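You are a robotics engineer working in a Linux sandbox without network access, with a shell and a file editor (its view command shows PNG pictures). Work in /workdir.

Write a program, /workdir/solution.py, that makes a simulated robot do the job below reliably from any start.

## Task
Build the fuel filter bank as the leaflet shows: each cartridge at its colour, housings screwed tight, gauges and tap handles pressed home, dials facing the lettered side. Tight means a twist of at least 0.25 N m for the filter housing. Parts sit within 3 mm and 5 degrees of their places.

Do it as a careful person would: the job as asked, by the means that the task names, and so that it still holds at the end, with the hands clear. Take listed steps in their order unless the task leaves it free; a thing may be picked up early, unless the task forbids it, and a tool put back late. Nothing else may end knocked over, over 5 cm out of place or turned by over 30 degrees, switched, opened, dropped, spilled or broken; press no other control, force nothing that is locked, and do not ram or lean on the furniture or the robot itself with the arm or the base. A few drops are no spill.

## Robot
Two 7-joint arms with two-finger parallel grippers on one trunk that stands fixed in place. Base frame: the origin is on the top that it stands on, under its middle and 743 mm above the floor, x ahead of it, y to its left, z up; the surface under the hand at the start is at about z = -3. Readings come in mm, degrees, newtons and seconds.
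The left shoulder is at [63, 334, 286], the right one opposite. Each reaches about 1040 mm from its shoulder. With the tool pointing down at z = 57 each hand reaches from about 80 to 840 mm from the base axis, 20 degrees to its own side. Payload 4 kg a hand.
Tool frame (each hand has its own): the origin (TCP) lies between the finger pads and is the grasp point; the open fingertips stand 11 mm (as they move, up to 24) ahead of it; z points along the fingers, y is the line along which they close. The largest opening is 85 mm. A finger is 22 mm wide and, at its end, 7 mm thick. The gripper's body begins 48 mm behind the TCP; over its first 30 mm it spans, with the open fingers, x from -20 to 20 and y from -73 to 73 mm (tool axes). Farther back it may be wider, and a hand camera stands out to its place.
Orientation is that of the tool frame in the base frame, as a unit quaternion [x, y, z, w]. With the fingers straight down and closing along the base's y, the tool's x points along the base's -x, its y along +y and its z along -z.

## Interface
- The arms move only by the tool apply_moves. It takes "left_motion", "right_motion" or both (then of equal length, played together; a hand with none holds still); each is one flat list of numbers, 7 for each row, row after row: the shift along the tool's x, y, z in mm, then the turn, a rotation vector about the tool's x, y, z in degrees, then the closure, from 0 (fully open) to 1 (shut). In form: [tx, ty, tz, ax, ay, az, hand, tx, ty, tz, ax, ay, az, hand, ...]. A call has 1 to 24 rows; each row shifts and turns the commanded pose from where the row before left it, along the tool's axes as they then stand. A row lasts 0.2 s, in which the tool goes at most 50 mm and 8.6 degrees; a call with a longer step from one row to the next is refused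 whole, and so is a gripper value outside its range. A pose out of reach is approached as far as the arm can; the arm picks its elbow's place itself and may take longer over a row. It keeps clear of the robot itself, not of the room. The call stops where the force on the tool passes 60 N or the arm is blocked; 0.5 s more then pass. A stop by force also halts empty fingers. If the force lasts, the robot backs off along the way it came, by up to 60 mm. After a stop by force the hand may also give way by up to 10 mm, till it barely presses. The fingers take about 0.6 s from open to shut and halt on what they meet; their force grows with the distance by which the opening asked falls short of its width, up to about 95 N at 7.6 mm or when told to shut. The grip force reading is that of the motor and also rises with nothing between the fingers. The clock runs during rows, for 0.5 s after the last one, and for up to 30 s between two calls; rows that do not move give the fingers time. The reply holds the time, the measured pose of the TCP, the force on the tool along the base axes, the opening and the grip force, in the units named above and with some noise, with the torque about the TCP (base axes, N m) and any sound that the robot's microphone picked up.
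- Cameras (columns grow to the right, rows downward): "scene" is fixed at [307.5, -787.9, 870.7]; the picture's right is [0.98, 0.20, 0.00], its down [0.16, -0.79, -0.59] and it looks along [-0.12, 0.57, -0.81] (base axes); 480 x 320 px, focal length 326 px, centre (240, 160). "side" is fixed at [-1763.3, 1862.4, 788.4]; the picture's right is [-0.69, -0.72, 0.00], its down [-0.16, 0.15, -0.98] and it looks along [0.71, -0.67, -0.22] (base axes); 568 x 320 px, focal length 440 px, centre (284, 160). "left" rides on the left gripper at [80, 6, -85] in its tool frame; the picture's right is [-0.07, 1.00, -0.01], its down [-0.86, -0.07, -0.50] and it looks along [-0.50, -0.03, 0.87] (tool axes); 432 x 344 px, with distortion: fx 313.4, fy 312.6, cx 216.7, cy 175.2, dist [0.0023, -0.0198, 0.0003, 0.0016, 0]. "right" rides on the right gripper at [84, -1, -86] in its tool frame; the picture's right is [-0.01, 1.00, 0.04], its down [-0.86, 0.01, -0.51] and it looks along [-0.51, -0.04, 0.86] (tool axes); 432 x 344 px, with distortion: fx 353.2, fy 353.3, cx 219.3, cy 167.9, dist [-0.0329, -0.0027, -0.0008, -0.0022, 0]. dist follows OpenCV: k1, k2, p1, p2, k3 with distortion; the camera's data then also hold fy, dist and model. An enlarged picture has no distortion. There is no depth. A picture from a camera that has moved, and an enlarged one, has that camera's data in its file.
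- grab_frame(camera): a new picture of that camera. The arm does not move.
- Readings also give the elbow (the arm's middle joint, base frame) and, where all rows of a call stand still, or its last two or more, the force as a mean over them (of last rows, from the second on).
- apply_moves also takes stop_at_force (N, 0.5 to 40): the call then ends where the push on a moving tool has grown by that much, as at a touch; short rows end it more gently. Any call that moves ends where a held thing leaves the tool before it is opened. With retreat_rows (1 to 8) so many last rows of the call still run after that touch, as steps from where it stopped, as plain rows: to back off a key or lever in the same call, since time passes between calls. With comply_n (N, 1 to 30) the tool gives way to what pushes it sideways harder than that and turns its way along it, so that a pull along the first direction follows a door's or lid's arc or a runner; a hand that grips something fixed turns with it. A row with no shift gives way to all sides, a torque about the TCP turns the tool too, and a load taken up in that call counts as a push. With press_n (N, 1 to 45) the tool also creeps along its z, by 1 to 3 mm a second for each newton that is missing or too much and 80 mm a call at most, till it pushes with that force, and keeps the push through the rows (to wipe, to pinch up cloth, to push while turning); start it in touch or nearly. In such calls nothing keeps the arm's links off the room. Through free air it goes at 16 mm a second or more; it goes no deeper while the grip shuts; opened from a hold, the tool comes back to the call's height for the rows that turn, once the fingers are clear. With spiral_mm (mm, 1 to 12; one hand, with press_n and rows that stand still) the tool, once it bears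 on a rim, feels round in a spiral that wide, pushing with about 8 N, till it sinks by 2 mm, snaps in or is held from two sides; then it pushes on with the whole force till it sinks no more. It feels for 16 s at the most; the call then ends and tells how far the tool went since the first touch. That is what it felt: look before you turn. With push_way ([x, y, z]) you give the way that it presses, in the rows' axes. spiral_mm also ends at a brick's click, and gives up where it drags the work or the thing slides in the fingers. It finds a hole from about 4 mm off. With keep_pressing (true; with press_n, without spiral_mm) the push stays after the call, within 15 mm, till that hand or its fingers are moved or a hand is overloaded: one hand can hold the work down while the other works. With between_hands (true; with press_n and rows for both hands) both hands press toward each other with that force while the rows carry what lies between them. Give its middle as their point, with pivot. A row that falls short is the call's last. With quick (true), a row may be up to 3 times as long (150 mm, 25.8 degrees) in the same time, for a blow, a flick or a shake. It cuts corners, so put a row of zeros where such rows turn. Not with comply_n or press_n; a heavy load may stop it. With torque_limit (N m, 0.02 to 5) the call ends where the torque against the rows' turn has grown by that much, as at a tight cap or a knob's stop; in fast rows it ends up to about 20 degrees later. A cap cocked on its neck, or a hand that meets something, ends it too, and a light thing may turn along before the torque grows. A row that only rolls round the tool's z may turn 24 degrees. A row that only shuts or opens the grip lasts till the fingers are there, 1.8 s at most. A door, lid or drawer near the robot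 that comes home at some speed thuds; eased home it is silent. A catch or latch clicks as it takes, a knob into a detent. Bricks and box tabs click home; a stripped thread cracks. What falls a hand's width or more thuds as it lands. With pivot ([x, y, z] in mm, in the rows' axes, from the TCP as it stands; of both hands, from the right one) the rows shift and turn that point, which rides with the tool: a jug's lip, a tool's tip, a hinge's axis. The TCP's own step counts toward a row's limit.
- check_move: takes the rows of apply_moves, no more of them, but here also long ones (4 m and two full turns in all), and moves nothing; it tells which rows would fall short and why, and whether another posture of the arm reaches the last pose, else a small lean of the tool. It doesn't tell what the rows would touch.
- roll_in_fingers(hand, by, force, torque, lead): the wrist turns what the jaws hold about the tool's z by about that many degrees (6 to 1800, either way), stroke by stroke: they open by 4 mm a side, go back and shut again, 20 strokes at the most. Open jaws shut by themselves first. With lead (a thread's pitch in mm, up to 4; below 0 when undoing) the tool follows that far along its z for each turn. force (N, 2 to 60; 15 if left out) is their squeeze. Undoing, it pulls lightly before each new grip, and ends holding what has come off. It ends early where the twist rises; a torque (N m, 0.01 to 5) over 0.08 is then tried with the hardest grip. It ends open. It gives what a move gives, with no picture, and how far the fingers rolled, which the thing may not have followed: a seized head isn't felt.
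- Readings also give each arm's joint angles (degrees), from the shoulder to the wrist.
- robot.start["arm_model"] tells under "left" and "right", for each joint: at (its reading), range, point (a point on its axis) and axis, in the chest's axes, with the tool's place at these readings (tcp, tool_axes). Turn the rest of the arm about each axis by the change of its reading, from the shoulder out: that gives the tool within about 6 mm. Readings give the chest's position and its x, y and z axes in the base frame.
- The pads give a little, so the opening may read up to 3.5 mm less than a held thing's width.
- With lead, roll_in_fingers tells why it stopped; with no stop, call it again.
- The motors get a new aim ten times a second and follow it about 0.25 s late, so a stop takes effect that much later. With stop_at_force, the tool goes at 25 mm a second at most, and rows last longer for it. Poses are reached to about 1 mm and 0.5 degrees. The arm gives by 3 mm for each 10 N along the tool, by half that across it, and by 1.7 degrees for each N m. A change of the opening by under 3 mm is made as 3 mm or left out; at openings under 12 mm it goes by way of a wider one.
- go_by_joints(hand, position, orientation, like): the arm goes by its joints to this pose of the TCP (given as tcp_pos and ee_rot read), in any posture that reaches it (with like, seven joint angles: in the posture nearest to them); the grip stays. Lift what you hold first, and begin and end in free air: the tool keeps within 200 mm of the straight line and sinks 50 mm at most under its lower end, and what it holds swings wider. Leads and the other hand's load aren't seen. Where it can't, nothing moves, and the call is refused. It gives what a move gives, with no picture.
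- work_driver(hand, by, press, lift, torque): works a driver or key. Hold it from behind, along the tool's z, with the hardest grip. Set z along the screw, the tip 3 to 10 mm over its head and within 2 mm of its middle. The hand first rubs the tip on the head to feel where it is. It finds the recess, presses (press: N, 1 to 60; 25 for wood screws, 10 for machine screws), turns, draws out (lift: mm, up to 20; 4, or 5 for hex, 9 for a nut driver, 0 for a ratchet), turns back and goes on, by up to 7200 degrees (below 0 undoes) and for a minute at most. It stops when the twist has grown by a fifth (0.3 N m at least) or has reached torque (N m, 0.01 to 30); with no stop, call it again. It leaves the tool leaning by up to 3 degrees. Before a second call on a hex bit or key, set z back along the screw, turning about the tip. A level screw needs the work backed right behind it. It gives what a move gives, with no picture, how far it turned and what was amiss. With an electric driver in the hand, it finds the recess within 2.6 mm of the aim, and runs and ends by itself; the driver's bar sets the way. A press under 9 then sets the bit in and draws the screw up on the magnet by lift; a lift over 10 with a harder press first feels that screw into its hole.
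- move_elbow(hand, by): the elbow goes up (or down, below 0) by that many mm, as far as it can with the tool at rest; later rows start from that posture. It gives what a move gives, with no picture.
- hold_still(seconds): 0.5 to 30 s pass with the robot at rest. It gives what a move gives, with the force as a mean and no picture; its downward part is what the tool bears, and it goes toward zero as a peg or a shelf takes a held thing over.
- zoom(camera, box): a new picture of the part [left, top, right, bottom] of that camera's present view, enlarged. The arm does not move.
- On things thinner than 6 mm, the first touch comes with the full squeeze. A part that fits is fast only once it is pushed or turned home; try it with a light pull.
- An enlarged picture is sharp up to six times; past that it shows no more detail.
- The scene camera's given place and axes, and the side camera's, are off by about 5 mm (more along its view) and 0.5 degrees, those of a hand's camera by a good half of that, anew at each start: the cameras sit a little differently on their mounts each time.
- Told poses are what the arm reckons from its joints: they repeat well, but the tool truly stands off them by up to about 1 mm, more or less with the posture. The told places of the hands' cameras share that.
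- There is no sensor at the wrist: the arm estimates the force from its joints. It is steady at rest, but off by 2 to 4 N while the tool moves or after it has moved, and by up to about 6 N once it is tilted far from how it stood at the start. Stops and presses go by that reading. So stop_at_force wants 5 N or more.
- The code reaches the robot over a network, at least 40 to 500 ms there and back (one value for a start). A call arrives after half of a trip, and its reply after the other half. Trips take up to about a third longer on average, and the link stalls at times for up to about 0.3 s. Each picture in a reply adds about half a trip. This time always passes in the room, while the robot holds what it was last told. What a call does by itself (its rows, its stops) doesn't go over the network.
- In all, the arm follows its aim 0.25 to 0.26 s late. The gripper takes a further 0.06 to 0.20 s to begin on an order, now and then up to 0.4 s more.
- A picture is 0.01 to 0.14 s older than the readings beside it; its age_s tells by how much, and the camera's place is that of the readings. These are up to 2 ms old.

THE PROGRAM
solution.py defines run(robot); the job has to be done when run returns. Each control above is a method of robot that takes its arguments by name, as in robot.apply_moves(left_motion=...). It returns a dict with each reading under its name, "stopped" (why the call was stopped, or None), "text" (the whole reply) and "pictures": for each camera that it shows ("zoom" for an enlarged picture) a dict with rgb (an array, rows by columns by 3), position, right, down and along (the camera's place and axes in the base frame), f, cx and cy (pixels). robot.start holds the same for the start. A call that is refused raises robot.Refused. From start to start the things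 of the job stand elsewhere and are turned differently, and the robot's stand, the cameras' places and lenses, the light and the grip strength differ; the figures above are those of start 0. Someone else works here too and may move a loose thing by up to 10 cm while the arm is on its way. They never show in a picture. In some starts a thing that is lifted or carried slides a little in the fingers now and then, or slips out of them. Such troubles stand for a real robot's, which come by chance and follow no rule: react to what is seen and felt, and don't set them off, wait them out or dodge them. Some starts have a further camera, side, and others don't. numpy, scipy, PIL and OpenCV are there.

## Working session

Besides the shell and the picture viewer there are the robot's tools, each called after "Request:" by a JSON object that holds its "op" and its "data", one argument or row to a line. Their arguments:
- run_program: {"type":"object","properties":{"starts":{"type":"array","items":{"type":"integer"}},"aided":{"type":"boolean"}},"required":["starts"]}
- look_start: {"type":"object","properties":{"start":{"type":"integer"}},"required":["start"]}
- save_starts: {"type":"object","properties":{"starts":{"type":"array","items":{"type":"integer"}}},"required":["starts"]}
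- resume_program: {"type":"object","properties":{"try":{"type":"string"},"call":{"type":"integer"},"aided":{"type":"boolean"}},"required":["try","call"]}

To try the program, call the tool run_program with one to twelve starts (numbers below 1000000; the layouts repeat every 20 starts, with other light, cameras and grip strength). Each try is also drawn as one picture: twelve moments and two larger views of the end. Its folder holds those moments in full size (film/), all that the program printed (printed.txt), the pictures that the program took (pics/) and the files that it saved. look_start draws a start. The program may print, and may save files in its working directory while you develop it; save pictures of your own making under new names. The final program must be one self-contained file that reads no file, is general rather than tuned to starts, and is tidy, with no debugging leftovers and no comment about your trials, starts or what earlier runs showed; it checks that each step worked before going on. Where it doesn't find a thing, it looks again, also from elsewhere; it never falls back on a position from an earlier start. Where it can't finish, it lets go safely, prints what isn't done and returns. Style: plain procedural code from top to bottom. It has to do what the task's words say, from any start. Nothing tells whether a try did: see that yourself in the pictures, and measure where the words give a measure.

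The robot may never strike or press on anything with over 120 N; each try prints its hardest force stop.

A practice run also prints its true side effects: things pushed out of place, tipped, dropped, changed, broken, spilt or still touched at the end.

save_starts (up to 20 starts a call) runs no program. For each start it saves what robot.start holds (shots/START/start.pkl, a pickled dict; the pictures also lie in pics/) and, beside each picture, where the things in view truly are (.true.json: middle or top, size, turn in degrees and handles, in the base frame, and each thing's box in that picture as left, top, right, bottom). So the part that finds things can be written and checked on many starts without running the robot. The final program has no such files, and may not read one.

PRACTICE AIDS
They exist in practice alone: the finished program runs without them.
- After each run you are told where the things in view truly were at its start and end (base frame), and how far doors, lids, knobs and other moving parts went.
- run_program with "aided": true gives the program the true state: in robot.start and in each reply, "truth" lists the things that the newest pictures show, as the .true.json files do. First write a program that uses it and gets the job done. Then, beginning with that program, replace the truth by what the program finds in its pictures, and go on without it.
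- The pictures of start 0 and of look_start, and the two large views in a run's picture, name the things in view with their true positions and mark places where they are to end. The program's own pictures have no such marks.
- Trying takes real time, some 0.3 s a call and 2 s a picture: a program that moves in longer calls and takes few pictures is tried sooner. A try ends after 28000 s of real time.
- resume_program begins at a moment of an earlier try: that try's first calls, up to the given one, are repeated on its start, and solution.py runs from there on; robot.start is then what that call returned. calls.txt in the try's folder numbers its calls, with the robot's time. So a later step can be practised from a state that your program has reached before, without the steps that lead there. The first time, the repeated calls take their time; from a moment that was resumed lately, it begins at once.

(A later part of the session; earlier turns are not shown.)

```bash
cd /workdir && cat src/p5_plan.py src/p6_hand.py dev/e1.py
```

```text
# ---------------------------------------------------------------- choosing how to hold a part

# How each kind is held while it is fitted: the height of the grip on the part, the width there, and how far
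# the fingertips reach below that height.
TOP_HOLDS = {"ring": (1.8, 49.0, 3.3), "tube": (54.5, 17.0, 11), "cartridge": (55.5, 32.7, 10),
             "plug": (20.3, 14.0, 4.2), "housing": (85.0, 47.5, 11), "handle": (17.0, 15.0, 8),
             "gauge": (44.0, 17.8, 9)}

# Holds that leave the top free for the other hand: height, width, turns about the part's axis (None for any),
# and angles between the hand and that axis.
ACROSS, FROM_BELOW = (90, 105, 75, 120, 60, 135), (180, 165, 150)
SIDE_HOLDS = {
    "ring": [],
    "tube": [(20, 17.0, None, ACROSS)],
    "cartridge": [(20, 32.7, None, ACROSS)],
    "plug": [(10, 30.6, None, ACROSS), (5, 11.6, None, FROM_BELOW)],
    "housing": [(42, 47.0, None, ACROSS), (22, 47.0, None, ACROSS), (13, 47.5, None, FROM_BELOW)],
    "handle": [(17, 42.4, (90, 270), ACROSS + FROM_BELOW), (1, 15.0, (90, 270), (90,))],
    "gauge": [(41, 38.9, (90, 270), ACROSS), (10.5, 15.8, None, (90,))],
}

# The turns about its axis that make no difference to a fitted part.
SEAT_TURNS = {"handle": (0, 180), "gauge": (0,)}
ANY_TURN = tuple(range(0, 360, 15))

APPROACH, LIFT = 60.0, 100.0


def make_hold(height, width, spin, tilt, depth, slack):
    """A hold: the tool's pose in the part's frame, the width held, and the opening with which the hand comes."""
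    width *= W["scale"]
    pose = shift(z=height * W["scale"]) @ turn(z=spin) @ turn(y=180 + tilt) @ shift(z=depth - tip_reach(width))
    return {"pose": pose, "width": width, "open": min(width + slack, FULL_OPENING), "tilt": tilt, "spin": spin}


def depth_for(drop, tilt):
    """How far leaning fingers go past a point when their rounded corners end so far below it."""
    return (drop - 4.6 - 6.3 * abs(np.sin(np.radians(tilt)))) / np.cos(np.radians(tilt)) + 4.6


def top_holds(kind, slack, drop=None):
    height, width, usual = TOP_HOLDS[kind]
    drop = usual * W["scale"] if drop is None else drop
    return [dict(make_hold(height, width, spin, tilt, depth_for(drop, tilt), slack), top=True)
            for tilt in (0, 12, -12, 24, -24, 36, -36) for spin in ((0, 180) if kind in SEAT_TURNS else ANY_TURN)]


def side_holds(kind, slack, pose):
    holds = []
    for rank, (height, width, spins, tilts) in enumerate(SIDE_HOLDS[kind]):
        lowest = corners_of(placed(W["shapes"][kind], pose))[:, 2].min()
        drop = min(apply(pose, (0, 0, height * W["scale"]))[2] - lowest - 2.2, 13)
        for spin, tilt, side in itertools.product(spins or ANY_TURN, tilts, (1, -1)):
            lean = slant(pose @ turn(z=spin) @ turn(y=180 + side * tilt))
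            if lean < 50:
                hold = make_hold(height, width, spin, side * tilt, depth_for(drop, lean), slack)
                holds.append(dict(hold, top=False, rank=rank))
    return holds


def hand_clearance(pose, hold, solids, limit=9.0):
    """The room round a hand that comes to this pose, shuts on the hold and rises."""
    wide, shut = hand_skin(round(hold["open"])), hand_skin(round(hold["width"]))
    for points in ([apply(pose, shut)] + [apply(pose @ shift(z=-back), wide) for back in (0, 20, 40, APPROACH)]
                   + [apply(shift(z=up) @ pose, shut) for up in (30, 65, LIFT)]):
        limit = clearance(points, solids, limit)
        if limit < 0:
            break
    return limit


def seat_plan(hand, part, hold):
    """The cheapest way for this hand to fit the part with this hold, or None."""
    kind, seat = part["kind"], part["seat"]
    solids = obstacles(but=part)
    points = hand_skin(round(hold["width"] + 12))
    options = []
    for spin in SEAT_TURNS.get(kind, ANY_TURN):
        pose = seat["pose"] @ turn(z=spin) @ hold["pose"]
        outward = pose[:3, 3] - WRIST_TO_TCP * pose[:3, 2] - SHOULDERS[hand]
        twist = abs((heading(pose[:3, 0]) - heading(outward) + 180) % 360 - 180)
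        along_bank = abs(pose[:3, 0] @ W["bank"][:3, 0]) if kind not in SEAT_TURNS else 0
        options.append((0.1 * twist + 25 * along_bank + 0.2 * max(0, 300 - norm(outward)), spin, pose))
    for cost, spin, pose in sorted(options, key=lambda option: option[0]):
        if clearance(apply(shift(z=4) @ pose, points), solids, 2) < 1.5:
            continue
        angles = posture_for(hand, [shift(z=seat["mouth"] + 35) @ pose, pose])
        if angles is not None:
            return {"cost": cost + 2.5 * abs(hold["tilt"]), "goal": seat["pose"] @ turn(z=spin), "angles": angles}
    return None


def meeting_places(giver, part, hold, taken):
    """Poses of the part at which the hands could meet, each from its own side; low over free bench comes first."""
    ways = {giver: hold["pose"][:3, 2], OTHER[giver]: taken["pose"][:3, 2]}
    sideways = ways["right"] - ways["left"]
    downward = ways["right"] + ways["left"] - 0.01 * hold["pose"][:3, 0]
    centred = inv(frame(taken["pose"][:3, 3], sideways, downward))
    solids, places = obstacles(but=part), []
    for x, y in itertools.product((250, 330, 410), (0, -90, 90)):
        crowding = 80 - clearance(np.array([[x, y, W["bench"] + 30]]), solids, 80)
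        for z, spin, lean in itertools.product((130, 200, 280), (0, -25, 25), (0, 30)):
            pose = shift(x, y, z) @ turn(z=spin) @ turn(y=-lean) @ frame((0, 0, 0), (0, 1, 0), -UP) @ centred
            places.append((crowding + 0.4 * z + abs(spin) + lean + 0.1 * abs(y) + 0.1 * abs(x - 380), pose))
    return [pose for _, pose in sorted(places, key=lambda place: place[0])]


def handover_plan(giver, part, hold):
    """How the other hand can take the part by its top from this hold and fit it, or None."""
    taker, solids = OTHER[giver], obstacles(but=part)
    giving = placed(hand_shape(hold["width"]), hold["pose"])
    options = []
    for taken in top_holds(part["kind"], 16):
        if abs(taken["tilt"]) <= 12 and taken["spin"] % 30 == hold["spin"] % 30 or part["kind"] in SEAT_TURNS:
            points = apply(taken["pose"], hand_skin(round(taken["open"])))
            gap = clearance(points, giving, 15)
            facing = taken["pose"][:3, 0] @ hold["pose"][:3, 2]
            if gap > 3:
                options.append((2.5 * abs(taken["tilt"]) - 3 * gap + 10 * abs(facing), taken))
    for cost, taken in sorted(options, key=lambda option: option[0])[:10]:
        fitting = seat_plan(taker, part, taken)
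        if not fitting:
            continue
        for place in meeting_places(giver, part, hold, taken)[:60]:
            ways = {giver: [place @ hold["pose"] @ shift(z=-back) for back in (0, APPROACH)],
                    taker: [place @ taken["pose"] @ shift(z=-back) for back in (APPROACH, 0)]}
            points = np.vstack([apply(pose, hand_skin(60)) for poses in ways.values() for pose in poses])
            if clearance(points, solids, 30) < 30 or points[:, 2].min() < W["bench"] + 40:
                continue
            angles = {hand: posture_for(hand, poses) for hand, poses in ways.items()}
            if all(a is not None for a in angles.values()):
                return {"cost": 130 + cost + fitting["cost"], "hold": taken, "angles": angles}
    return None


def equal_poses(part):
    """The part's pose, and that with its ends swapped where they are alike; x lies level where any turn will do."""
    poses = [part["pose"]]
    if part["kind"] in ("ring", "tube", "cartridge"):
        poses.append(part["pose"] @ shift(z=corners_of(W["shapes"][part["kind"]])[:, 2].max()) @ turn(x=180))
    if part["kind"] not in SEAT_TURNS:
        poses = [frame(p[:3, 3], p[:3, 2], np.cross(UP, p[:3, 2]) + (1e-4, 0, 0)) for p in poses]
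    return poses


def pick_plan(part):
    """The cheapest hand and hold with which the part can be picked up and brought to its seat, or None."""
    kind, solids, options = part["kind"], obstacles(but=part), []
    foot = corners_of(shape_of(part))[:, 2].min()
    beside = [s for s in solids if corners_of([s])[:, 2].max() > foot + 1.5]
    floor = floor_under(part["pose"][:3, 3])
    drop = min(3.3, foot - floor + 1.3) if kind == "ring" else None
    for pose, slack in itertools.product(equal_poses(part), (16, 7)):
        for hold in top_holds(kind, slack, drop) + side_holds(kind, slack, pose):
            lean = slant(pose @ hold["pose"])
            cost = lean + (16 - slack) + (0 if hold["top"] else 20 * hold["rank"])
            if lean < 50:
                options.append((cost + (2.5 * abs(hold["tilt"]) if hold["top"] else 85), cost, pose, hold))
    best, onward = None, {}
    for least, cost, pose, hold in sorted(options, key=lambda option: option[0]):
        if best and least > best["cost"] - 10:
            break
        at = pose @ hold["pose"]
        gap = hand_clearance(at, hold, beside)
        squeeze = 5 * (9 - gap) + 15 * sum(norm(turn_of(inv(at) @ tried)) < 20 for tried in part["tried"])
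        if gap < 1 or best and least + squeeze > best["cost"] - 10:
            continue
        points = apply(at, hand_skin(round(hold["width"])))
        if points[:, 2].min() < floor or clearance(points, solids, 1) < 0:
            continue
        for hand in HANDS:
            angles = posture_for(hand, [at @ shift(z=-APPROACH), at, shift(z=LIFT) @ at])
            if angles is None:
                continue
            key = (hand, hold["top"], hold.get("rank"), hold["tilt"], hold["spin"] if kind in SEAT_TURNS else 0)
            if key not in onward:
                onward[key] = (seat_plan if hold["top"] else handover_plan)(hand, part, hold)
            if onward[key]:
                following = onward[key]["angles"] if hold["top"] else onward[key]["angles"][hand]
                total = cost + squeeze + onward[key]["cost"] + 0.08 * np.abs(angles - following).max()
                if not best or total < best["cost"]:
                    best = {"cost": total, "hand": hand, "hold": hold, "pose": pose, "angles": angles}
    return best


def floor_under(point):
    """The height of the bench, the tray or the bank under a point."""
    tops = [corners_of([s])[:, 2].max() for s in W["fixtures"] if s["half"][:2].min() > 30 and s["pose"][2, 2] > 0.99
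            and distance(s, np.r_[point[:2], s["pose"][2, 3]]) < 0]
    return max([W["bench"]] + tops)


# ---------------------------------------------------------------- measuring

FINE = (8, 5, 3, 2, 2)


def six(values):
    return shift(*values[:3]) @ turn(*values[3:6])


def nudge(pose, values, about):
    """The pose, shifted and turned about a point by six values in the outer frame's axes."""
    return shift(*about) @ six(values) @ shift(*-np.asarray(about)) @ pose


def middle_of(part):
    corners = corners_of(W["shapes"][part["kind"]])
    return apply(part["pose"], (0, 0, corners[:, 2].max() / 2))


def refine(part, views, spread, reaches):
    """The pose that fits the views best, starting from the part's, and how well it fits the last of them."""
    centre, others = middle_of(part), obstacles(but=part)
    others = [s for s in others if corners_of([s])[:, 2].max() > centre[2] - 1]
    terms = [(W["shapes"][part["kind"]], view,
              lambda values, eye=inv(eye_of(view)): eye @ nudge(part["pose"], values, centre),
              screens_in(view, others)) for view in views]
    values, shares = fit(terms, spread, reaches)
    note("refine", terms, values, shares)
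    return nudge(part["pose"], values, centre), shares[-1]


def measure_in_hand(hand, view, spread=(1.0, 0.3, 2.0, 0.7, 2.0, 0.7)):
    part = W["held"][hand]
    pads = (0, 0, tip_reach(opening(hand)) - 10)
    term = (W["shapes"][part["kind"]], view,
            lambda values: tool_in_camera(hand) @ nudge(part["in_hand"], values, pads),
            placed(view["fingers"], tool_in_camera(hand)))
    values, shares = fit([term], spread, (16, 12) + FINE)
    note("in hand", [term], values, shares)
    part["in_hand"] = nudge(part["in_hand"], values, pads)
    return shares[0]


# ---------------------------------------------------------------- picking up and handing over

SQUEEZE = {"ring": 1.5, "tube": 3, "cartridge": 2.5, "plug": 4, "housing": 4, "handle": 8, "gauge": 8}


def grip(hand, part, hold):
    set_opening(hand, hold["width"] - SQUEEZE[part["kind"]])
    part["in_hand"] = inv(tool(hand)) @ part["pose"]
    part["in_hand"][1, 3] = inv(hold["pose"])[1, 3]
    W["held"][hand] = part


def pick_up(part, plan):
    hand, hold = plan["hand"], plan["hold"]
    part["pose"] = plan["pose"]
    set_opening(hand, FULL_OPENING)
    travel(hand, plan["angles"], [part["pose"] @ hold["pose"]])
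    pause()
    views = [look(hand, corners_of(shape_of(part)))]
    level = 0.3 if hold["top"] else 3
    spin = 4 if part["kind"] in SEAT_TURNS or not hold["top"] else 0.01
    part["pose"], share = refine(part, views, (3, 3, 0.7, level, level, spin), (20, 12) + FINE)
    set_opening(hand, hold["open"])
    glide_freely(hand, part["pose"] @ hold["pose"] @ shift(z=-25))
    settle(hand, part["pose"] @ hold["pose"])
    grip(hand, part, hold)
    glide_freely(hand, shift(z=LIFT) @ tool(hand), 20)


def hand_over(giver, part, hold):
    taker = OTHER[giver]
    plan = handover_plan(giver, part, hold)
    taken = plan["hold"]
    travel(giver, plan["angles"][giver])
    set_opening(taker, FULL_OPENING)
    travel(taker, plan["angles"][taker])
    pause()
    corners = corners_of(shape_of(part, tool(giver) @ part["in_hand"]))
    measure_in_hand(giver, look(giver, corners), (1.5, 0.5, 1.5, 2, 3, 2))
    part["pose"] = tool(giver) @ part["in_hand"]
    view = look(taker, corners)
    view["arms"] = placed(hand_shape(opening(giver)), tool(giver))
    part["pose"], share = refine(part, [view], (1, 1, 1, 1, 1, 1), (16, 12) + FINE)
    set_opening(taker, taken["open"])
    glide_freely(taker, part["pose"] @ taken["pose"] @ shift(z=-30))
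    settle(taker, part["pose"] @ taken["pose"])
    grip(taker, part, taken)
    W["held"][giver] = None
    set_opening(giver, hold["width"] + 16)
    glide_freely(giver, tool(giver) @ shift(z=-APPROACH))
    return taker, taken


def bring_over_seat(hand, part, hold):
    plan = seat_plan(hand, part, hold)
    mouth = part["seat"]["mouth"]
    travel(hand, plan["angles"], [plan["goal"] @ hold["pose"]])
    glide_freely(hand, shift(z=mouth + 12) @ plan["goal"] @ inv(part["in_hand"]))
    pause()
    corners = np.vstack([corners_of(shape_of(part, pose)) for pose in (tool(hand) @ part["in_hand"], plan["goal"])])
    view = look(hand, corners)
    measure_in_hand(hand, view)
    fitted = [s for p in W["parts"] if p["done"] for s in shape_of(p)]
    term = (placed(scaled(BANK_EDGES, W["scale"]), W["bank"]) + fitted, view,
            lambda values: tool_in_camera(hand) @ inv(tool(hand)) @ shift(*values),
            screens_in(view, shape_of(part, tool(hand) @ part["in_hand"])))
    values, shares = fit([term], (0.7, 0.7, 0.3), FINE)
    note("seat", [term], values, shares)
    return shift(*values) @ plan["goal"]


def seats():
    scale, bank = W["scale"], W["bank"]

    def seat(kind, at, height, mouth, colour=None):
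        return {"kind": kind, "colour": colour, "mouth": (mouth - height) * scale,
                "pose": bank @ shift(*at[:2, 3] * scale, height * scale)}

    top = BOSS_HEIGHT + 65.5
    return [[seat("ring", at, 0, 33) for at in STATIONS],
            [seat("tube", at, BOSS_HEIGHT, 33) for at in STATIONS],
            [seat("cartridge", at, BOSS_HEIGHT, top, colour) for at, colour in zip(STATIONS, W["labels"])],
            [seat("plug", at, top - 11.2, top) for at in STATIONS],
            [seat("housing", at, 3.6, top + 14.1) for at in STATIONS],
            [seat("handle", at, TAP_HEIGHT, 22.8, colour) for at, colour in zip(TAPS, ("red", "green"))],
            [seat("gauge", at, SOCKET_HEIGHT - 13.1, SOCKET_HEIGHT) for at in SOCKETS]]


def run(robot):
    seed0(robot); S=seats(); P=W['parts']
    for part,seat in [(P[i],S[i//3][i%3]) for i in range(15)]+[(P[15],S[5][1]),(P[16],S[6][1])]:
        part['seat']=seat; t=time.process_time(); plan=pick_plan(part); hand,hold=plan['hand'],plan['hold']; k=part['kind']
        print('PART',k,hand,plan['cost'],{a:b for a,b in hold.items() if a!='pose'},time.process_time()-t)
        pick_up(part,plan)
        if not hold['top']: hand,hold=hand_over(hand,part,hold)
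        goal=bring_over_seat(hand,part,hold)@inv(part['in_hand']); m=seat['mouth'] if k not in('ring','housing') else 14.1-3.6*(k=='housing')
        print('goal',goal[:3,3],'mouth',m)
        W['x']=(hand,hold,goal,m); checkpoint(k)
        foot=part['in_hand'][:3,3]
        if k=='housing': settle(hand,shift(z=seat['mouth']+3)@goal,foot)
        settle(hand,shift(z=m+3)@goal,foot)
        r=glide(hand,shift(z=m-6)@goal,1.2,stop_at_force=8)
        if not r['stopped']: r=glide(hand,shift(z=2 if k=='ring' else -1)@goal,3,stop_at_force=8)
        print('left',tool(hand)[:3,3]-goal[:3,3])
        if k!='ring':
            if tool(hand)[2,3]-goal[2,3]>m-4 and k!='housing': play(hand,[np.zeros(6)]*5,press_n=12,spiral_mm=3); print('left',tool(hand)[:3,3]-goal[:3,3])
            for f in ((10,25,45) if k in('handle','gauge') else (8,) if k=='housing' else (10,20)):
                play(hand,[np.zeros(6)]*8,press_n=f); print('left',tool(hand)[:3,3]-goal[:3,3])
        measure_in_hand(hand,look(hand,corners_of(shape_of(part,tool(hand)@part['in_hand'])),15))
        if k=='housing':
            truth(k); checkpoint('screw')
            call('roll_in_fingers',hand=hand,by=1440,force=20,torque=.35,lead=2); print('left',tool(hand)[:3,3]-goal[:3,3])
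        set_opening(hand,hold['width']+12); W['held'][hand]=None; part['pose']=seat['pose']; part['done']=True
        glide_freely(hand,tool(hand)@shift(z=-50)); pause()
        refine(part,[look(hand,corners_of(shape_of(part)),15)],(.5,.5,3,1,1,2),FINE); truth(k); checkpoint(k+'_done')
```

```bash
cd /workdir && cat dev/log.py dev/seed0.py dev/dbg.py dev/mk.sh dev/fake.py; cat runs/008_start0/printed.txt
```

```text
# ---- dev logging
if not globals().get('FAKE'):
    _logf=open('log.txt','w'); _print=print
    def print(*a,**k): _print(*a,file=_logf,flush=True)
_call=call; W['n']=0
def call(control,**a):
    t=time.time()
    try: r=_call(control,**a)
    except Exception as e:
        print('   REFUSED',control,e); raise
    W['n']+=1
    if control not in('zoom','grab_frame','check_move'):
        h=a.get('hand') or ('left' if 'left_motion' in a else 'right' if 'right_motion' in a else W.get('lasth','left')); W['lasth']=h
        ex=' | '.join(l for l in r['text'].split('\n') if not l.startswith(('t:','left_','right_','chest','left joints','right joints')))
        o={k:v for k,v in a.items() if k not in('left_motion','right_motion','hand','position','orientation','like')}
        print(f"   #{W['n']} t{r['t']} {control[:5]} {h[0]} {o or ''} p{r[h+'_tcp_pos']} F{r[h+'_ft_force']} M{r[h+'_ft_torque']} w{r[h+'_gripper_width']} g{r[h+'_grasp_force']}",('STOP '+r['stopped']) if r['stopped'] else '',ex,flush=True)
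    return r
_look=look
def look(hand,*a,**k):
    v=_look(hand,*a,**k); v['n']=W['n']
    os.makedirs('views',exist_ok=True)
    pickle.dump({**{k:x for k,x in v.items() if k!='slopes'},'tool':tool(hand),'opening':opening(hand)},open(f"views/{W['n']:04d}.pkl",'wb'))
    return v
def note(what,terms,values,shares):
    print('  FIT',what,np.round(values,2),np.round(shares,2))
    os.makedirs('fits',exist_ok=True); W['nf']=W.get('nf',0)+1
    s,v,wh,sc=terms[-1]
    Image.fromarray(draw(v,[(s,wh(values),sc)],1,f"{W['n']} {what} {shares[-1]:.2f}")).save(f"fits/{W['n']:04d}_{W['nf']%1000:03d}_{what.replace(' ','')}.png")
def checkpoint(name):
    pickle.dump({k:v for k,v in W.items() if k not in('robot','now')},open(f'ck_{name}.pkl','wb')); print('CHECKPOINT',name,'call',W['n'])
def truth(kind=''):
    r=call('grab_frame',camera='scene')
    for t in r.get('truth',[]):
        if kind in t['name']: print('  TRUE',t['name'],t['centre'],apply(inv(W['bank']),t['centre']),t['yaw'],t['tilt'],t['foot_top_z'])
def seed0(robot):
    st=L('/workdir/shots/0/start.pkl')
    W.update(robot=robot,now=robot.start,bench=-2.6,held={h:None for h in HANDS},closure={h:0. for h in HANDS},lens_error=L('/workdir/dev/lens0.pkl'),shapes=SHAPES,scale=1.,labels=['yellow','red','blue'])
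    robot.start={**st,**robot.start,'pictures':st['pictures']}
    R='/workdir/runs/006_start0/'
    W['mounts']={h:[inv(make_view(h,p)['told'])@toolpose(p['r'],h) for p in [L(R+f'{h}{k}_f.pkl') for k in range(5)]] for h in HANDS}
    W['bank']=shift(270.5,-37.5,31)@turn(z=-85)@shift(4.09,.91,.2)@turn(z=.15)
    W['fixtures']=placed(BANK,W['bank'])+placed(TRAY,shift(289,-401,6.7)@turn(z=-89.5))+placed(LEAFLET,shift(530,-50,-2.6)@turn(z=-84))
    P=[]
    def add(k,pose,c=None): P.append(dict(kind=k,colour=c,pose=pose,done=False,tried=[]))
    Z=-2.6
    for x,y in[(206,-330),(207,-399),(202,-475)]: add('ring',shift(x,y,14.5))
    for x,y in[(360,-326),(395,-404),(371,-479)]: add('tube',shift(x,y,6.7))
    for x,y,c in[(388,305,'yellow'),(301,187,'red'),(429,239,'blue')]: add('cartridge',shift(x,y,Z),c)
    for x,y in[(220,-141),(475,-514),(360,-161)]: add('plug',shift(x,y,Z))
    for x,y,a in[(410,153,-70),(556,261,138)]:
        d=turn(z=a)[:3,0]; add('housing',frame(np.array([x,y,21])+49.3*d,-d,UP))
    add('housing',shift(308,428,Z))
    add('handle',frame([360.4,249.4,4.8],[-8,10.8,0],[12.1,9.2,0]),'green')
    add('gauge',frame([304.6,-297.2,16.2],[.035,-1,0],[-1,0,0]))
    W['parts']=P
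import pickle, json, sys, os, time
from PIL import Image
np.set_printoptions(precision=2,suppress=True,linewidth=200)
def L(f): return pickle.load(open(f,'rb'))
def draw(view,items,sc=1,label=''):
    im=cv2.resize(view['rgb'],None,fx=sc,fy=sc,interpolation=cv2.INTER_CUBIC)
    for k,(shape,pose,screens) in enumerate(items):
        p,n=outline(shape,pose,view,screens)
        for u in pixels(view,apply(pose,p)):
            x,y=np.round((u+.5)*sc-.5).astype(int); im[y,x]=[(0,255,0),(255,0,255),(0,255,255)][k%3]
    if label: cv2.putText(im,label,(2,12),0,.42,(255,255,0))
    return im
def sheet(ims,cols,name):
    h=max(i.shape[0] for i in ims); w=max(i.shape[1] for i in ims)
    A=np.zeros((h*((len(ims)+cols-1)//cols),w*cols,3),np.uint8)
    for k,i in enumerate(ims): A[k//cols*h:k//cols*h+i.shape[0],k%cols*w:k%cols*w+i.shape[1]]=i
    Image.fromarray(A).save(name)
def shapefit(terms,spread,reaches,guess=None):
    """terms: (shape_fn(values), view, where(values), screens); shape may vary with the values"""
    from scipy.spatial import cKDTree
    spread=np.asarray(spread,float); values=np.zeros(len(spread)) if guess is None else np.array(guess,float)
    for reach in reaches:
        SL,M,Wt,sh=[],[],[],[]; cache={}
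        for fn,view,where,screens in terms:
            if fn not in cache: cache[fn]=[corners_of(fn(values+st)) for st in np.vstack([0*spread,np.diag(spread)*1e-3])]
            CS=cache[fn]
            pose=where(values); shape=fn(values); pts,nr=outline(shape,pose,view,screens)
            if len(pts)<8: sh.append(0); continue
            # express each point by two corners of a hull side
            A=[];B=[];o=0
            for s in shape:
                uv=pixels(view,apply(pose@s['pose'],s['corners'])); f=cv2.convexHull(uv.astype('f'),returnPoints=False)[:,0]
                A+=list(f+o);B+=list(np.roll(f,-1)+o);o+=len(uv)
            A=np.array(A);B=np.array(B);C=CS[0];d=C[B]-C[A]
            t=np.clip(((pts[:,None]-C[A])*d).sum(-1)/((d*d).sum(-1)+1e-9),0,1)
            k=norm(C[A]+t[...,None]*d-pts[:,None]).argmin(1); t=t[np.arange(len(k)),k][:,None]; a,b=A[k],B[k]
            uv=pixels(view,apply(pose,pts)); miss,w=nearest_edges(view,uv,nr,reach)
            f=lambda C,v: pixels(view,apply(where(v),C[a]*(1-t)+C[b]*t))
            u0=f(C,values)
            SL.append(np.array([((f(C2,values+st)-u0)*nr).sum(-1) for C2,st in zip(CS[1:],np.diag(spread)*1e-3)]).T*1e3); M.append(miss); Wt.append(w)
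            sh.append((round(float(np.mean((w>.25)&(abs(miss)<1.5))),2),round(float(np.median(abs(miss[w>.25]))),2)))
        sl,miss,w=np.vstack(SL),np.concatenate(M),np.concatenate(Wt); ch=0*spread
        for _ in range(6):
            tr=.2*w/(1+((miss-sl@ch)/(.25*reach))**2); ch=np.linalg.solve((sl.T*tr)@sl+np.eye(len(spread)),(sl.T*tr)@miss-values/spread)
        values=values+ch*spread
    return values,sh
def six(v): return shift(*v[:3])@turn(*v[3:6])
def toolpose(r,h):
    T=shift(*r[h+'_tcp_pos']); T[:3,:3]=Rotation.from_quat(r[h+'_ee_rot']).as_matrix(); return T
#!/bin/bash
# mk.sh exp.py [fake]: builds solution.py from src + dev add-ons + experiment
cd /workdir
if [ "$2" = fake ]; then mkdir -p /tmp/f; (echo FAKE=1; cat src/p*.py dev/dbg.py dev/log.py dev/fake.py dev/seed0.py $1; echo 'run(Fake(0))') > /tmp/f/t.py; cd /tmp/f; python3 t.py
else cat src/p*.py dev/dbg.py dev/log.py dev/seed0.py $1 > solution.py; fi
class Fake:
    class Refused(Exception): pass
    def __init__(s,n):
        s.start=L(f'/workdir/shots/{n}/start.pkl'); s.r={k:v for k,v in s.start.items() if k!='pictures'}; s.r['text']=''
    def put(s,h,q):
        T=forward(h,q)[0]; s.r[h+'_joint angles']=list(q); s.r[h+'_tcp_pos']=[round(float(x),1) for x in T[:3,3]]; s.r[h+'_ee_rot']=list(Rotation.from_matrix(T[:3,:3]).as_quat())
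    def go_by_joints(s,hand,position,orientation,like):
        s.r['t']+=round(1+abs(np.array(like)-s.r[hand+'_joint angles']).max()/20); s.put(hand,np.array(like)); return dict(s.r)
    def hold_still(s,seconds): return dict(s.r)
    def apply_moves(s,left_motion=None,right_motion=None,**k):
        for h,m in(('left',left_motion),('right',right_motion)):
            if m is None: continue
            q=np.array(s.r[h+'_joint angles']); T=forward(h,q)[0]
            for row in np.reshape(m,(-1,7)):
                T=T@six(row); q2=reach_from(h,q,T); q=q if q2 is None else q2; s.r[h+'_gripper_width']=85.2*(1-row[6])
            s.put(h,q)
        return dict(s.r)
    def grab_frame(s,camera): return {'pictures':s.start['pictures']}
    def zoom(s,camera,box): return {'pictures':{'zoom':s.start['pictures'][camera]}}
    def roll_in_fingers(s,**k): return dict(s.r)
def fit(terms,spread,reaches,guess=None): return np.zeros(len(spread)),[1.]*len(terms)
Traceback (most recent call last):
  File "solution.py", line 1166, in run
    glide_freely(hand,tool(hand)@shift(z=-50)); pause()
    ~~~~~~~~~~~~^^^^^^^^^^^^^^^^^^^^^^^^^^^^^^
  File "solution.py", line 566, in glide_freely
    raise Setback(f"the {hand} hand did not get there ({reply['stopped']})")
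<run_path>.Setback: the left hand did not get there (None)
```

```bash
cd /workdir && head -40 runs/008_start0/log.txt | cut -c1-200; echo ...; grep -n PART runs/008_start0/log.txt; tail -45 runs/008_start0/log.txt | cut -c1-260
```

```text
PART ring left 22.07760409854279 {'width': 49.0, 'open': 65.0, 'tilt': 0, 'spin': 150, 'top': True} 0.19101436799999993
   #1 t1.0 apply l  p[460.0, -5.2, 371.2] F[-0.3, -0.1, 0.1] M[0.01, -0.03, 0.0] w85.2 g0.1  
   #2 t6.3 go_by r  p[61.4, -525.8, 400.1] F[1.1, -0.6, 1.6] M[0.31, 0.01, 0.03] w85.2 g0.1  
   #3 t16.4 go_by l  p[206.1, -329.9, 94.4] F[1.8, 1.7, -2.0] M[0.05, 0.16, 0.17] w85.2 g0.0  
   #4 t17.5 hold_ l {'seconds': 0.5} p[206.1, -329.8, 94.3] F[1.8, 1.7, -1.9] M[0.05, 0.17, 0.16] w85.2 g0.0  
  FIT refine [ 0.15 -0.42 -0.12 -0.07 -0.06 -0.  ] [0.99]
   #6 t18.7 apply l  p[206.1, -329.8, 94.3] F[1.9, 1.7, -1.9] M[0.05, 0.18, 0.16] w65.2 g0.1  
   #7 t19.6 apply l  p[205.7, -330.8, 58.7] F[1.2, 0.5, 0.2] M[0.05, 0.27, 0.2] w65.2 g0.1  
   #8 t20.6 apply l  p[206.9, -329.4, 34.9] F[0.2, 1.0, 0.6] M[-0.09, 0.13, 0.14] w65.2 g0.0  
   #9 t21.4 apply l  p[205.4, -330.9, 34.2] F[0.2, 0.9, 0.7] M[0.0, 0.15, 0.14] w65.2 g0.1  
   #10 t22.1 apply l  p[206.5, -330.5, 34.1] F[0.2, 1.0, 1.6] M[0.0, 0.17, 0.13] w65.2 g0.1  
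   #11 t22.9 apply l  p[206.7, -330.4, 34.1] F[0.3, 1.0, 1.6] M[0.01, 0.17, 0.15] w65.2 g0.0  
   #12 t23.9 apply l  p[205.7, -330.9, 35.3] F[0.2, -0.7, 1.4] M[0.31, 0.03, 0.11] w47.2 g0.6  
   #13 t25.6 apply l  p[205.2, -329.9, 134.2] F[1.7, -0.2, -1.4] M[0.06, 0.14, 0.04] w47.2 g0.0  
   #14 t30.0 go_by l  p[265.4, 35.3, 119.4] F[2.1, -1.1, 1.8] M[0.26, 0.15, 0.17] w47.2 g0.1  
   #15 t30.7 apply l  p[263.4, 34.1, 95.9] F[1.4, 1.9, 0.2] M[-0.16, 0.32, 0.21] w47.2 g0.0  
   #16 t31.8 hold_ l {'seconds': 0.5} p[263.5, 34.1, 97.0] F[1.6, 1.8, 0.2] M[-0.18, 0.31, 0.23] w47.2 g0.1  
  FIT in hand [ 0.24 -0.02  0.61  0.01 -0.06 -0.  ] [0.04]
  FIT seat [-0.14 -0.16  0.19] [0.88]
goal [264.41  34.39  52.92] mouth 14.1
CHECKPOINT ring call 17
   #18 t33.1 apply l  p[264.9, 33.7, 69.5] F[2.1, 0.1, 0.4] M[0.0, 0.29, 0.11] w47.2 g0.1  
   #19 t33.9 apply l  p[264.9, 34.3, 70.3] F[0.6, 1.3, 1.6] M[-0.16, 0.24, 0.04] w47.2 g0.1  
   #20 t34.6 apply l  p[264.4, 34.6, 70.2] F[0.9, 1.9, 0.4] M[-0.24, 0.24, 0.07] w47.2 g0.1  
   #21 t35.4 apply l  p[264.2, 34.6, 70.2] F[0.7, 1.8, 0.6] M[-0.26, 0.28, 0.09] w47.2 g0.0  
   #22 t37.6 apply l {'stop_at_force': 8} p[264.3, 34.4, 61.0] F[1.8, 0.6, -0.8] M[-0.1, 0.42, 0.18] w47.2 g0.0  
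   #23 t38.7 apply l {'stop_at_force': 8} p[264.2, 34.5, 54.6] F[1.6, -0.5, -1.6] M[0.34, 0.42, 0.0] w47.2 g0.1  
left [-0.21  0.11  1.68]
  FIT in hand [ 1.22  0.09  2.03 -0.03 -2.78  0.01] [0.36]
   #25 t40.1 apply l  p[264.2, 34.6, 54.6] F[1.6, -0.5, -1.6] M[0.33, 0.43, 0.0] w61.2 g0.0  
   #26 t41.1 apply l  p[264.2, 34.8, 105.4] F[0.1, 1.6, 0.2] M[0.15, 0.23, 0.13] w61.2 g0.0  
   #27 t42.2 hold_ l {'seconds': 0.5} p[264.1, 34.9, 105.1] F[0.3, 1.4, 0.1] M[0.16, 0.25, 0.13] w61.2 g0.0  
  FIT refine [ 0.06 -0.01 -1.85  0.12  0.05 -0.01] [0.41]
  TRUE seal ring [206.0, -331.0, 16.0] [282.43 -91.48 -15.2 ] 71.0 0 [14.0, 18.0]
  TRUE seal ring [207.0, -399.0, 16.0] [350.25 -96.59 -15.2 ] 102.0 0 [14.0, 18.0]
  TRUE seal ring [202.0, -475.0, 16.0] [ 425.49 -108.39  -15.2 ] 94.0 0 [14.0, 18.0]
CHECKPOINT ring_done call 29
PART ring left 67.48557605185266 {'width': 49.0, 'open': 65.0, 'tilt': -12, 'spin': 240, 'top': True} 0.9079856480000001
   #30 t44.4 apply l  p[264.2, 34.9, 105.1] F[0.3, 1.4, 0.2] M[0.16, 0.26, 0.13] w85.2 g0.1  
   #31 t45.2 go_by r  p[61.5, -526.0, 400.1] F[0.4, -0.5, 1.4] M[0.33, -0.05, 0.01] w85.2 g0.1  
...
1:PART ring left 22.07760409854279 {'width': 49.0, 'open': 65.0, 'tilt': 0, 'spin': 150, 'top': True} 0.19101436799999993
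38:PART ring left 67.48557605185266 {'width': 49.0, 'open': 65.0, 'tilt': -12, 'spin': 240, 'top': True} 0.9079856480000001
74:PART ring right 51.49786439821995 {'width': 49.0, 'open': 65.0, 'tilt': -12, 'spin': 150, 'top': True} 0.14221003899999962
112:PART tube right 10.345199334503205 {'width': 17.0, 'open': 33.0, 'tilt': 0, 'spin': 180, 'top': True} 0.35627461400000016
152:PART tube right 10.151248643739669 {'width': 17.0, 'open': 33.0, 'tilt': 0, 'spin': 180, 'top': True} 0.33779236999999984
191:PART tube right 9.536938265893896 {'width': 17.0, 'open': 33.0, 'tilt': 0, 'spin': 45, 'top': True} 0.1063021519999996
227:PART cartridge left 10.11573957445788 {'width': 32.7, 'open': 48.7, 'tilt': 0, 'spin': 270, 'top': True} 0.34597940600000054
268:PART cartridge right 9.780196927628754 {'width': 32.7, 'open': 48.7, 'tilt': 0, 'spin': 135, 'top': True} 0.2962099449999993
311:PART cartridge right 10.286954020944133 {'width': 32.7, 'open': 48.7, 'tilt': 0, 'spin': 120, 'top': True} 0.6757358799999995
351:PART plug left 32.50072000876776 {'width': 14.0, 'open': 30.0, 'tilt': 0, 'spin': 180, 'top': True} 0.2834655779999995
   #266 t355.1 apply r  p[278.8, -118.4, 137.9] F[0.7, 1.0, 0.5] M[0.2, -0.16, 0.13] w44.4 g0.2  
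   #267 t356.1 hold_ r {'seconds': 0.5} p[278.7, -118.1, 137.2] F[0.7, 1.3, 0.8] M[0.13, -0.15, 0.11] w44.4 g0.1  
  FIT refine [-0.12 -0.07  0.63  0.05 -0.19 -0.15] [0.98]
  TRUE coarse cartridge [266.0, 34.0, 78.0] [-75.71   1.04  46.8 ] -31.0 0 [46.0, 111.0]
  TRUE medium cartridge [272.0, -41.0, 78.0] [-0.47  0.28 46.8 ] -103.0 0 [46.0, 111.0]
  TRUE fine cartridge [278.0, -118.0, 78.0] [76.76 -0.66 46.8 ] 77.0 0 [46.0, 111.0]
CHECKPOINT cartridge_done call 269
PART plug left 32.50072000876776 {'width': 14.0, 'open': 30.0, 'tilt': 0, 'spin': 180, 'top': True} 0.2834655779999995
   #270 t358.4 apply l  p[187.1, 479.7, 400.0] F[0.5, 0.7, 0.1] M[-0.07, 0.16, 0.06] w85.2 g0.3  
   #271 t363.3 go_by r  p[187.2, -479.5, 400.7] F[0.3, 0.4, -1.0] M[0.1, -0.12, 0.1] w44.4 g0.1  
   #272 t367.0 go_by l  p[417.3, 261.8, 332.2] F[2.0, 2.5, 1.8] M[-0.13, 0.27, 0.13] w85.2 g0.1  
   #273 t370.4 go_by l  p[220.7, -140.5, 187.8] F[1.9, 0.5, 0.5] M[0.03, 0.21, 0.27] w85.2 g0.1  
   #274 t371.8 go_by l  p[220.1, -140.9, 98.0] F[1.7, 0.3, 0.6] M[0.01, 0.59, 0.29] w85.2 g0.1  
   #275 t372.9 hold_ l {'seconds': 0.5} p[220.1, -141.0, 98.5] F[1.8, 0.3, 0.5] M[0.01, 0.6, 0.27] w85.2 g0.1  
  FIT refine [-0.82  0.06 -0.17 -0.01 -0.1   0.  ] [0.74]
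   #277 t374.5 apply l  p[220.1, -141.0, 98.5] F[1.7, 0.3, 0.5] M[0.01, 0.59, 0.28] w30.0 g0.0  
   #278 t375.5 apply l  p[218.6, -141.0, 61.8] F[-1.0, 1.9, 0.8] M[-0.22, -0.1, 0.23] w30.0 g0.0  
   #279 t376.5 apply l  p[219.9, -140.9, 38.8] F[1.7, 1.4, 0.7] M[0.08, 0.19, 0.19] w30.0 g0.0  
   #280 t377.2 apply l  p[218.8, -141.0, 37.8] F[0.9, 0.8, -0.5] M[0.05, 0.2, 0.02] w30.0 g0.0  
   #281 t378.0 apply l  p[219.1, -141.2, 38.0] F[-0.2, 1.1, -0.2] M[0.02, 0.06, 0.04] w30.4 g0.0  
   #282 t378.8 apply l  p[218.8, -140.3, 38.0] F[0.7, 0.8, -0.2] M[-0.01, 0.12, 0.18] w30.4 g0.2  
   #283 t379.7 apply l  p[218.7, -140.2, 37.8] F[0.6, 0.5, -0.5] M[0.04, 0.17, 0.16] w13.7 g30.5  
   #284 t381.5 apply l  p[218.2, -139.9, 138.8] F[1.5, 0.7, 0.4] M[0.07, 0.15, 0.15] w13.7 g30.2  
   #285 t383.6 go_by l  p[265.1, 34.8, 276.8] F[1.8, 0.7, -0.1] M[-0.09, 0.26, 0.16] w13.7 g30.4  
   #286 t385.2 go_by l  p[265.0, 34.3, 185.9] F[0.6, -0.6, 0.5] M[0.3, 0.14, 0.1] w13.7 g29.9  
   #287 t385.9 apply l  p[264.2, 34.6, 163.4] F[1.0, 1.0, -0.3] M[0.01, 0.13, -0.08] w13.7 g29.9  
   #288 t387.0 hold_ l {'seconds': 0.5} p[264.4, 34.2, 163.9] F[1.0, 1.0, -0.3] M[0.02, 0.12, -0.07] w13.7 g30.6  
  FIT in hand [ 0.45  0.08 -0.23 -0.    0.27  0.01] [0.78]
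  FIT seat [ 0.18 -0.27 -0.1 ] [0.59]
goal [264.29  34.03 139.84] mouth 11.200000000000003
CHECKPOINT plug call 289
   #290 t388.2 apply l  p[264.6, 34.8, 154.0] F[2.5, 1.4, -0.7] M[-0.04, 0.34, 0.25] w13.7 g30.0  
   #291 t388.9 apply l  p[263.8, 33.7, 153.9] F[1.2, 2.0, -0.5] M[-0.17, 0.19, 0.12] w13.7 g30.5  
   #292 t389.7 apply l  p[264.1, 33.8, 154.0] F[2.1, 1.7, 0.0] M[-0.08, 0.31, 0.22] w13.7 g30.0  
   #293 t390.4 apply l  p[265.1, 34.0, 154.2] F[1.1, 1.9, -0.4] M[-0.16, 0.11, 0.14] w13.7 g30.0  
   #294 t392.6 apply l {'stop_at_force': 8} p[264.4, 33.5, 148.2] F[-0.4, 1.7, 6.6] M[-0.01, 0.15, 0.37] w13.7 g30.4  
   #295 t394.0 apply l {'stop_at_force': 8} p[264.5, 33.8, 145.4] F[1.6, 0.5, 0.3] M[0.04, 0.07, 0.24] w13.7 g30.3 STOP stopped in row 4 (left hand): the force on the tool changed by as much as was asked; the commanded pose now lies on the row's line, as far a
left [ 0.21 -0.23  5.56]
   #296 t396.2 apply l {'press_n': 10} p[264.4, 33.4, 144.6] F[-0.8, 0.6, 9.8] M[0.23, -0.08, 0.11] w13.7 g30.4  
left [ 0.11 -0.63  4.76]
   #297 t398.3 apply l {'press_n': 20} p[264.5, 32.7, 144.1] F[-1.1, 2.4, 19.4] M[0.26, -0.2, 0.13] w13.7 g30.0  
left [ 0.21 -1.33  4.26]
  FIT in hand [ 0.03  0.07 -1.75 -0.    0.55  0.01] [0.84]
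   #299 t399.9 apply l  p[264.3, 32.8, 144.0] F[0.2, 0.0, 1.0] M[0.24, -0.12, -0.03] w26.4 g0.4  
   #300 t400.9 apply l  p[263.7, 34.0, 185.4] F[0.5, 1.4, -0.1] M[-0.06, 0.07, 0.25] w26.4 g0.1  
```

```bash
cd /workdir && sed -n 112,151p runs/008_start0/log.txt | cut -c1-420; echo; sed -n 227,267p runs/008_start0/log.txt | grep -v TRUE | cut -c1-200; ls runs/008_start0/fits | tail -12
```

```text
PART tube right 10.345199334503205 {'width': 17.0, 'open': 33.0, 'tilt': 0, 'spin': 180, 'top': True} 0.35627461400000016
   #88 t119.3 apply r  p[295.9, -115.4, 104.3] F[-1.0, 1.5, 1.0] M[-0.06, -0.21, 0.08] w85.2 g0.0  
   #89 t121.6 go_by r  p[359.7, -326.8, 135.0] F[0.4, 1.9, 1.5] M[-0.15, 0.0, 0.22] w85.2 g0.1  
   #90 t122.7 hold_ r {'seconds': 0.5} p[359.8, -326.4, 134.9] F[0.4, 1.9, 1.5] M[-0.15, -0.01, 0.21] w85.2 g0.2  
  FIT refine [-0.65 -1.48 -0.28 -0.   -0.04 -0.  ] [0.87]
   #92 t124.0 apply r  p[359.8, -326.4, 134.8] F[0.4, 1.9, 1.5] M[-0.14, -0.01, 0.22] w32.9 g0.0  
   #93 t125.0 apply r  p[359.2, -326.6, 99.0] F[-0.8, 1.4, -1.0] M[-0.11, -0.15, 0.07] w32.9 g0.5  
   #94 t126.0 apply r  p[359.2, -327.8, 74.3] F[-1.2, 3.2, 0.2] M[-0.34, -0.29, 0.04] w32.9 g0.1  
   #95 t126.7 apply r  p[359.6, -327.5, 75.0] F[-0.3, 2.4, -0.2] M[-0.23, -0.13, 0.06] w32.9 g0.6  
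   #96 t127.5 apply r  p[359.8, -327.5, 74.9] F[-0.4, 3.1, -0.5] M[-0.28, -0.22, 0.13] w32.9 g0.2  
   #97 t128.3 apply r  p[358.3, -327.4, 74.0] F[0.1, 2.6, -0.8] M[-0.29, -0.18, 0.15] w32.9 g0.4  
   #98 t129.4 apply r  p[359.1, -327.4, 74.2] F[0.2, 2.8, -0.1] M[-0.32, -0.21, 0.18] w16.8 g21.4  
   #99 t131.0 apply r  p[358.3, -328.3, 174.4] F[-1.4, 1.5, -0.5] M[0.0, -0.41, 0.01] w16.8 g21.5  
   #100 t134.6 go_by r  p[264.9, 34.8, 167.1] F[0.6, -0.3, 0.0] M[0.09, -0.06, 0.1] w16.8 g21.5  
   #101 t135.4 apply r  p[264.6, 34.4, 144.5] F[-0.5, -0.2, 0.6] M[0.27, -0.38, 0.18] w16.8 g21.5  
   #102 t136.5 hold_ r {'seconds': 0.5} p[264.5, 33.9, 144.2] F[-0.9, 0.1, 0.3] M[0.22, -0.39, 0.18] w16.8 g21.6  
  FIT in hand [-0.39 -0.04  0.22 -0.04  0.07 -0.01] [0.9]
  FIT seat [ 0.55  0.05 -0.01] [0.69]
goal [265.64  34.56 113.29] mouth 18.9
CHECKPOINT tube call 103
   #104 t137.6 apply r  p[266.3, 35.1, 134.7] F[-1.1, 0.3, 0.3] M[0.0, -0.45, 0.17] w16.8 g21.8  
   #105 t138.3 apply r  p[264.7, 34.1, 135.1] F[0.0, 0.4, -1.6] M[-0.01, -0.22, 0.17] w16.8 g21.3  
   #106 t139.1 apply r  p[265.7, 34.9, 136.2] F[-1.2, 0.6, -1.3] M[-0.01, -0.3, 0.05] w16.8 g21.5  
   #107 t139.9 apply r  p[266.0, 34.7, 134.7] F[-1.3, 1.3, 0.0] M[-0.17, -0.33, 0.1] w16.8 g21.6  
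   #108 t142.0 apply r {'stop_at_force': 8} p[265.7, 34.6, 125.5] F[-0.1, 2.0, 0.0] M[-0.17, -0.2, 0.17] w16.8 g21.9  
   #109 t143.6 apply r {'stop_at_force': 8} p[265.8, 35.0, 113.2] F[0.6, 2.8, 0.5] M[-0.29, -0.14, 0.24] w16.8 g21.2  
left [ 0.16  0.44 -0.09]
   #110 t145.8 apply r {'press_n': 10} p[266.0, 35.2, 111.0] F[-1.5, -0.8, 9.7] M[-0.18, -0.25, 0.3] w16.3 g18.0  
left [ 0.36  0.64 -2.29]
   #111 t147.9 apply r {'press_n': 20} p[266.3, 35.1, 88.8] F[1.1, -0.2, 8.1] M[-0.07, -0.23, 0.3] w16.3 g19.4  
left [  0.66   0.54 -24.49]
  FIT in hand [-0.16 -0.03 -0.14 -0.18 -1.94 -0.  ] [0.41]
   #113 t149.5 apply r  p[266.2, 35.0, 88.7] F[0.7, 1.5, 1.2] M[-0.15, -0.15, 0.34] w28.8 g0.0  
   #114 t150.5 apply r  p[266.2, 34.6, 135.3] F[-1.0, 0.5, -1.2] M[-0.05, -0.25, 0.18] w28.8 g0.1  
   #115 t151.6 hold_ r {'seconds': 0.5} p[266.2, 34.6, 134.8] F[-1.0, 0.5, -1.0] M[-0.06, -0.25, 0.18] w28.8 g0.5  
  FIT refine [ 0.1   0.31 -0.77  0.03 -0.31 -0.05] [0.94]
  TRUE core tube [265.0, 35.0, 78.0] [-76.79   0.13  46.8 ] -175.0 0 [46.0, 111.0]
  TRUE core tube [394.0, -405.0, 39.0] [373.01  89.11   7.8 ] 105.0 0 [7.0, 72.0]
  TRUE core tube [370.0, -480.0, 39.0] [445.55  58.48   7.8 ] -7.0 0 [7.0, 72.0]
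CHECKPOINT tube_done call 117

PART cartridge left 10.11573957445788 {'width': 32.7, 'open': 48.7, 'tilt': 0, 'spin': 270, 'top': True} 0.34597940600000054
   #176 t225.1 apply l  p[187.0, 479.6, 400.4] F[-0.8, 0.1, 1.2] M[-0.05, -0.15, 0.13] w85.2 g0.0  
   #177 t228.6 go_by l  p[388.4, 304.8, 126.1] F[1.7, 2.3, 1.0] M[-0.24, 0.54, 0.25] w85.2 g0.1  
   #178 t229.6 hold_ l {'seconds': 0.5} p[388.4, 305.1, 126.5] F[1.8, 2.3, 0.9] M[-0.25, 0.55, 0.25] w85.2 g0.0  
  FIT refine [ 0.44 -0.02  0.35 -0.01 -0.01 -0.  ] [0.94]
   #180 t231.0 apply l  p[388.4, 305.1, 126.4] F[1.9, 0.8, 0.7] M[-0.09, 0.49, 0.3] w48.4 g0.1  
   #181 t231.9 apply l  p[388.0, 304.8, 91.9] F[0.2, 0.4, 0.2] M[0.09, -0.02, 0.16] w48.4 g0.1  
   #182 t232.9 apply l  p[388.7, 304.9, 66.5] F[0.0, 1.2, 0.7] M[-0.09, 0.11, 0.28] w48.4 g0.1  
   #183 t233.7 apply l  p[388.5, 304.9, 67.5] F[0.1, 0.4, 0.1] M[0.08, 0.05, 0.22] w48.4 g0.1  
   #184 t234.6 apply l  p[388.4, 304.9, 66.3] F[-0.9, 1.4, 0.0] M[0.08, -0.05, 0.23] w48.4 g0.1  
   #185 t235.4 apply l  p[388.4, 304.9, 67.3] F[0.0, 1.5, -2.3] M[0.02, 0.16, 0.29] w48.4 g0.0  
   #186 t236.5 apply l  p[388.2, 305.6, 67.4] F[0.3, 0.9, -0.9] M[-0.07, 0.2, 0.27] w31.9 g23.6  
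   #187 t238.3 apply l  p[388.0, 305.2, 167.5] F[0.3, 0.2, -1.1] M[-0.06, -0.04, 0.04] w31.9 g23.5  
   #188 t243.2 go_by r  p[186.5, -479.2, 400.9] F[0.5, -0.6, -2.4] M[0.38, -0.14, 0.0] w29.2 g0.0  
   #189 t246.3 go_by l  p[264.5, 33.8, 215.1] F[1.8, 2.9, -0.4] M[-0.25, 0.44, 0.24] w31.9 g24.3  
   #190 t247.0 apply l  p[265.9, 36.1, 192.1] F[0.6, 0.8, 0.2] M[-0.13, 0.2, 0.19] w31.9 g24.4  
   #191 t248.1 hold_ l {'seconds': 0.5} p[265.8, 35.9, 192.6] F[0.6, 0.7, 0.1] M[-0.13, 0.19, 0.17] w31.9 g24.0  
  FIT in hand [-0.09 -0.1   0.38 -0.25 -0.22  0.01] [0.95]
  FIT seat [ 0.15  0.06 -0.  ] [0.72]
goal [265.7   34.68 115.33] mouth 65.5
CHECKPOINT cartridge call 192
   #193 t249.3 apply l  p[265.8, 34.1, 183.0] F[-0.1, -0.7, -1.1] M[0.19, 0.02, 0.09] w31.9 g24.0  
   #194 t250.1 apply l  p[265.7, 34.5, 184.2] F[0.9, 0.4, -1.2] M[-0.04, -0.04, 0.17] w31.9 g24.1  
   #195 t250.8 apply l  p[265.7, 34.6, 184.1] F[1.0, 0.4, -1.2] M[-0.02, -0.04, 0.16] w31.9 g24.4  
   #196 t251.6 apply l  p[265.5, 35.4, 184.0] F[1.3, -0.1, -1.2] M[0.03, -0.02, 0.2] w31.9 g24.0  
   #197 t253.7 apply l {'stop_at_force': 8} p[266.0, 34.8, 174.7] F[0.2, 1.6, 0.3] M[-0.11, 0.03, 0.26] w31.9 g24.0  
   #198 t258.5 apply l {'stop_at_force': 8} p[266.6, 34.0, 115.8] F[0.8, 0.2, 5.4] M[0.3, 0.15, 0.21] w31.9 g24.3  
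left [ 0.9  -0.68  0.47]
   #199 t260.7 apply l {'press_n': 10} p[266.6, 33.9, 115.8] F[-0.3, 0.6, 8.6] M[0.32, 0.22, 0.22] w31.9 g23.8  
left [ 0.9  -0.78  0.47]
   #200 t262.8 apply l {'press_n': 20} p[266.9, 33.7, 98.1] F[0.8, 0.4, 8.2] M[0.07, 0.13, 0.18] w31.9 g17.2  
left [  1.2   -0.98 -17.23]
  FIT in hand [-0.48  0.08 -0.98 -0.13  0.86  0.  ] [0.32]
   #202 t264.4 apply l  p[266.8, 34.0, 98.0] F[1.9, -0.1, -0.8] M[0.12, 0.16, 0.15] w44.4 g0.0  
   #203 t265.4 apply l  p[266.4, 34.2, 145.5] F[0.1, -0.1, 0.2] M[0.12, 0.25, -0.12] w44.4 g0.1  
   #204 t266.4 hold_ l {'seconds': 0.5} p[266.1, 34.2, 144.9] F[-0.1, -0.1, 0.2] M[0.11, 0.25, -0.15] w44.4 g0.1  
  FIT refine [ 0.36 -0.85 -0.04  0.2   0.13  0.03] [0.9]
CHECKPOINT cartridge_done call 206
0225_038_seat.png
0234_039_inhand.png
0238_040_refine.png
0243_041_refine.png
0255_042_inhand.png
0255_043_seat.png
0264_044_inhand.png
0268_045_refine.png
0276_046_refine.png
0289_047_inhand.png
0289_048_seat.png
0298_049_inhand.png
```

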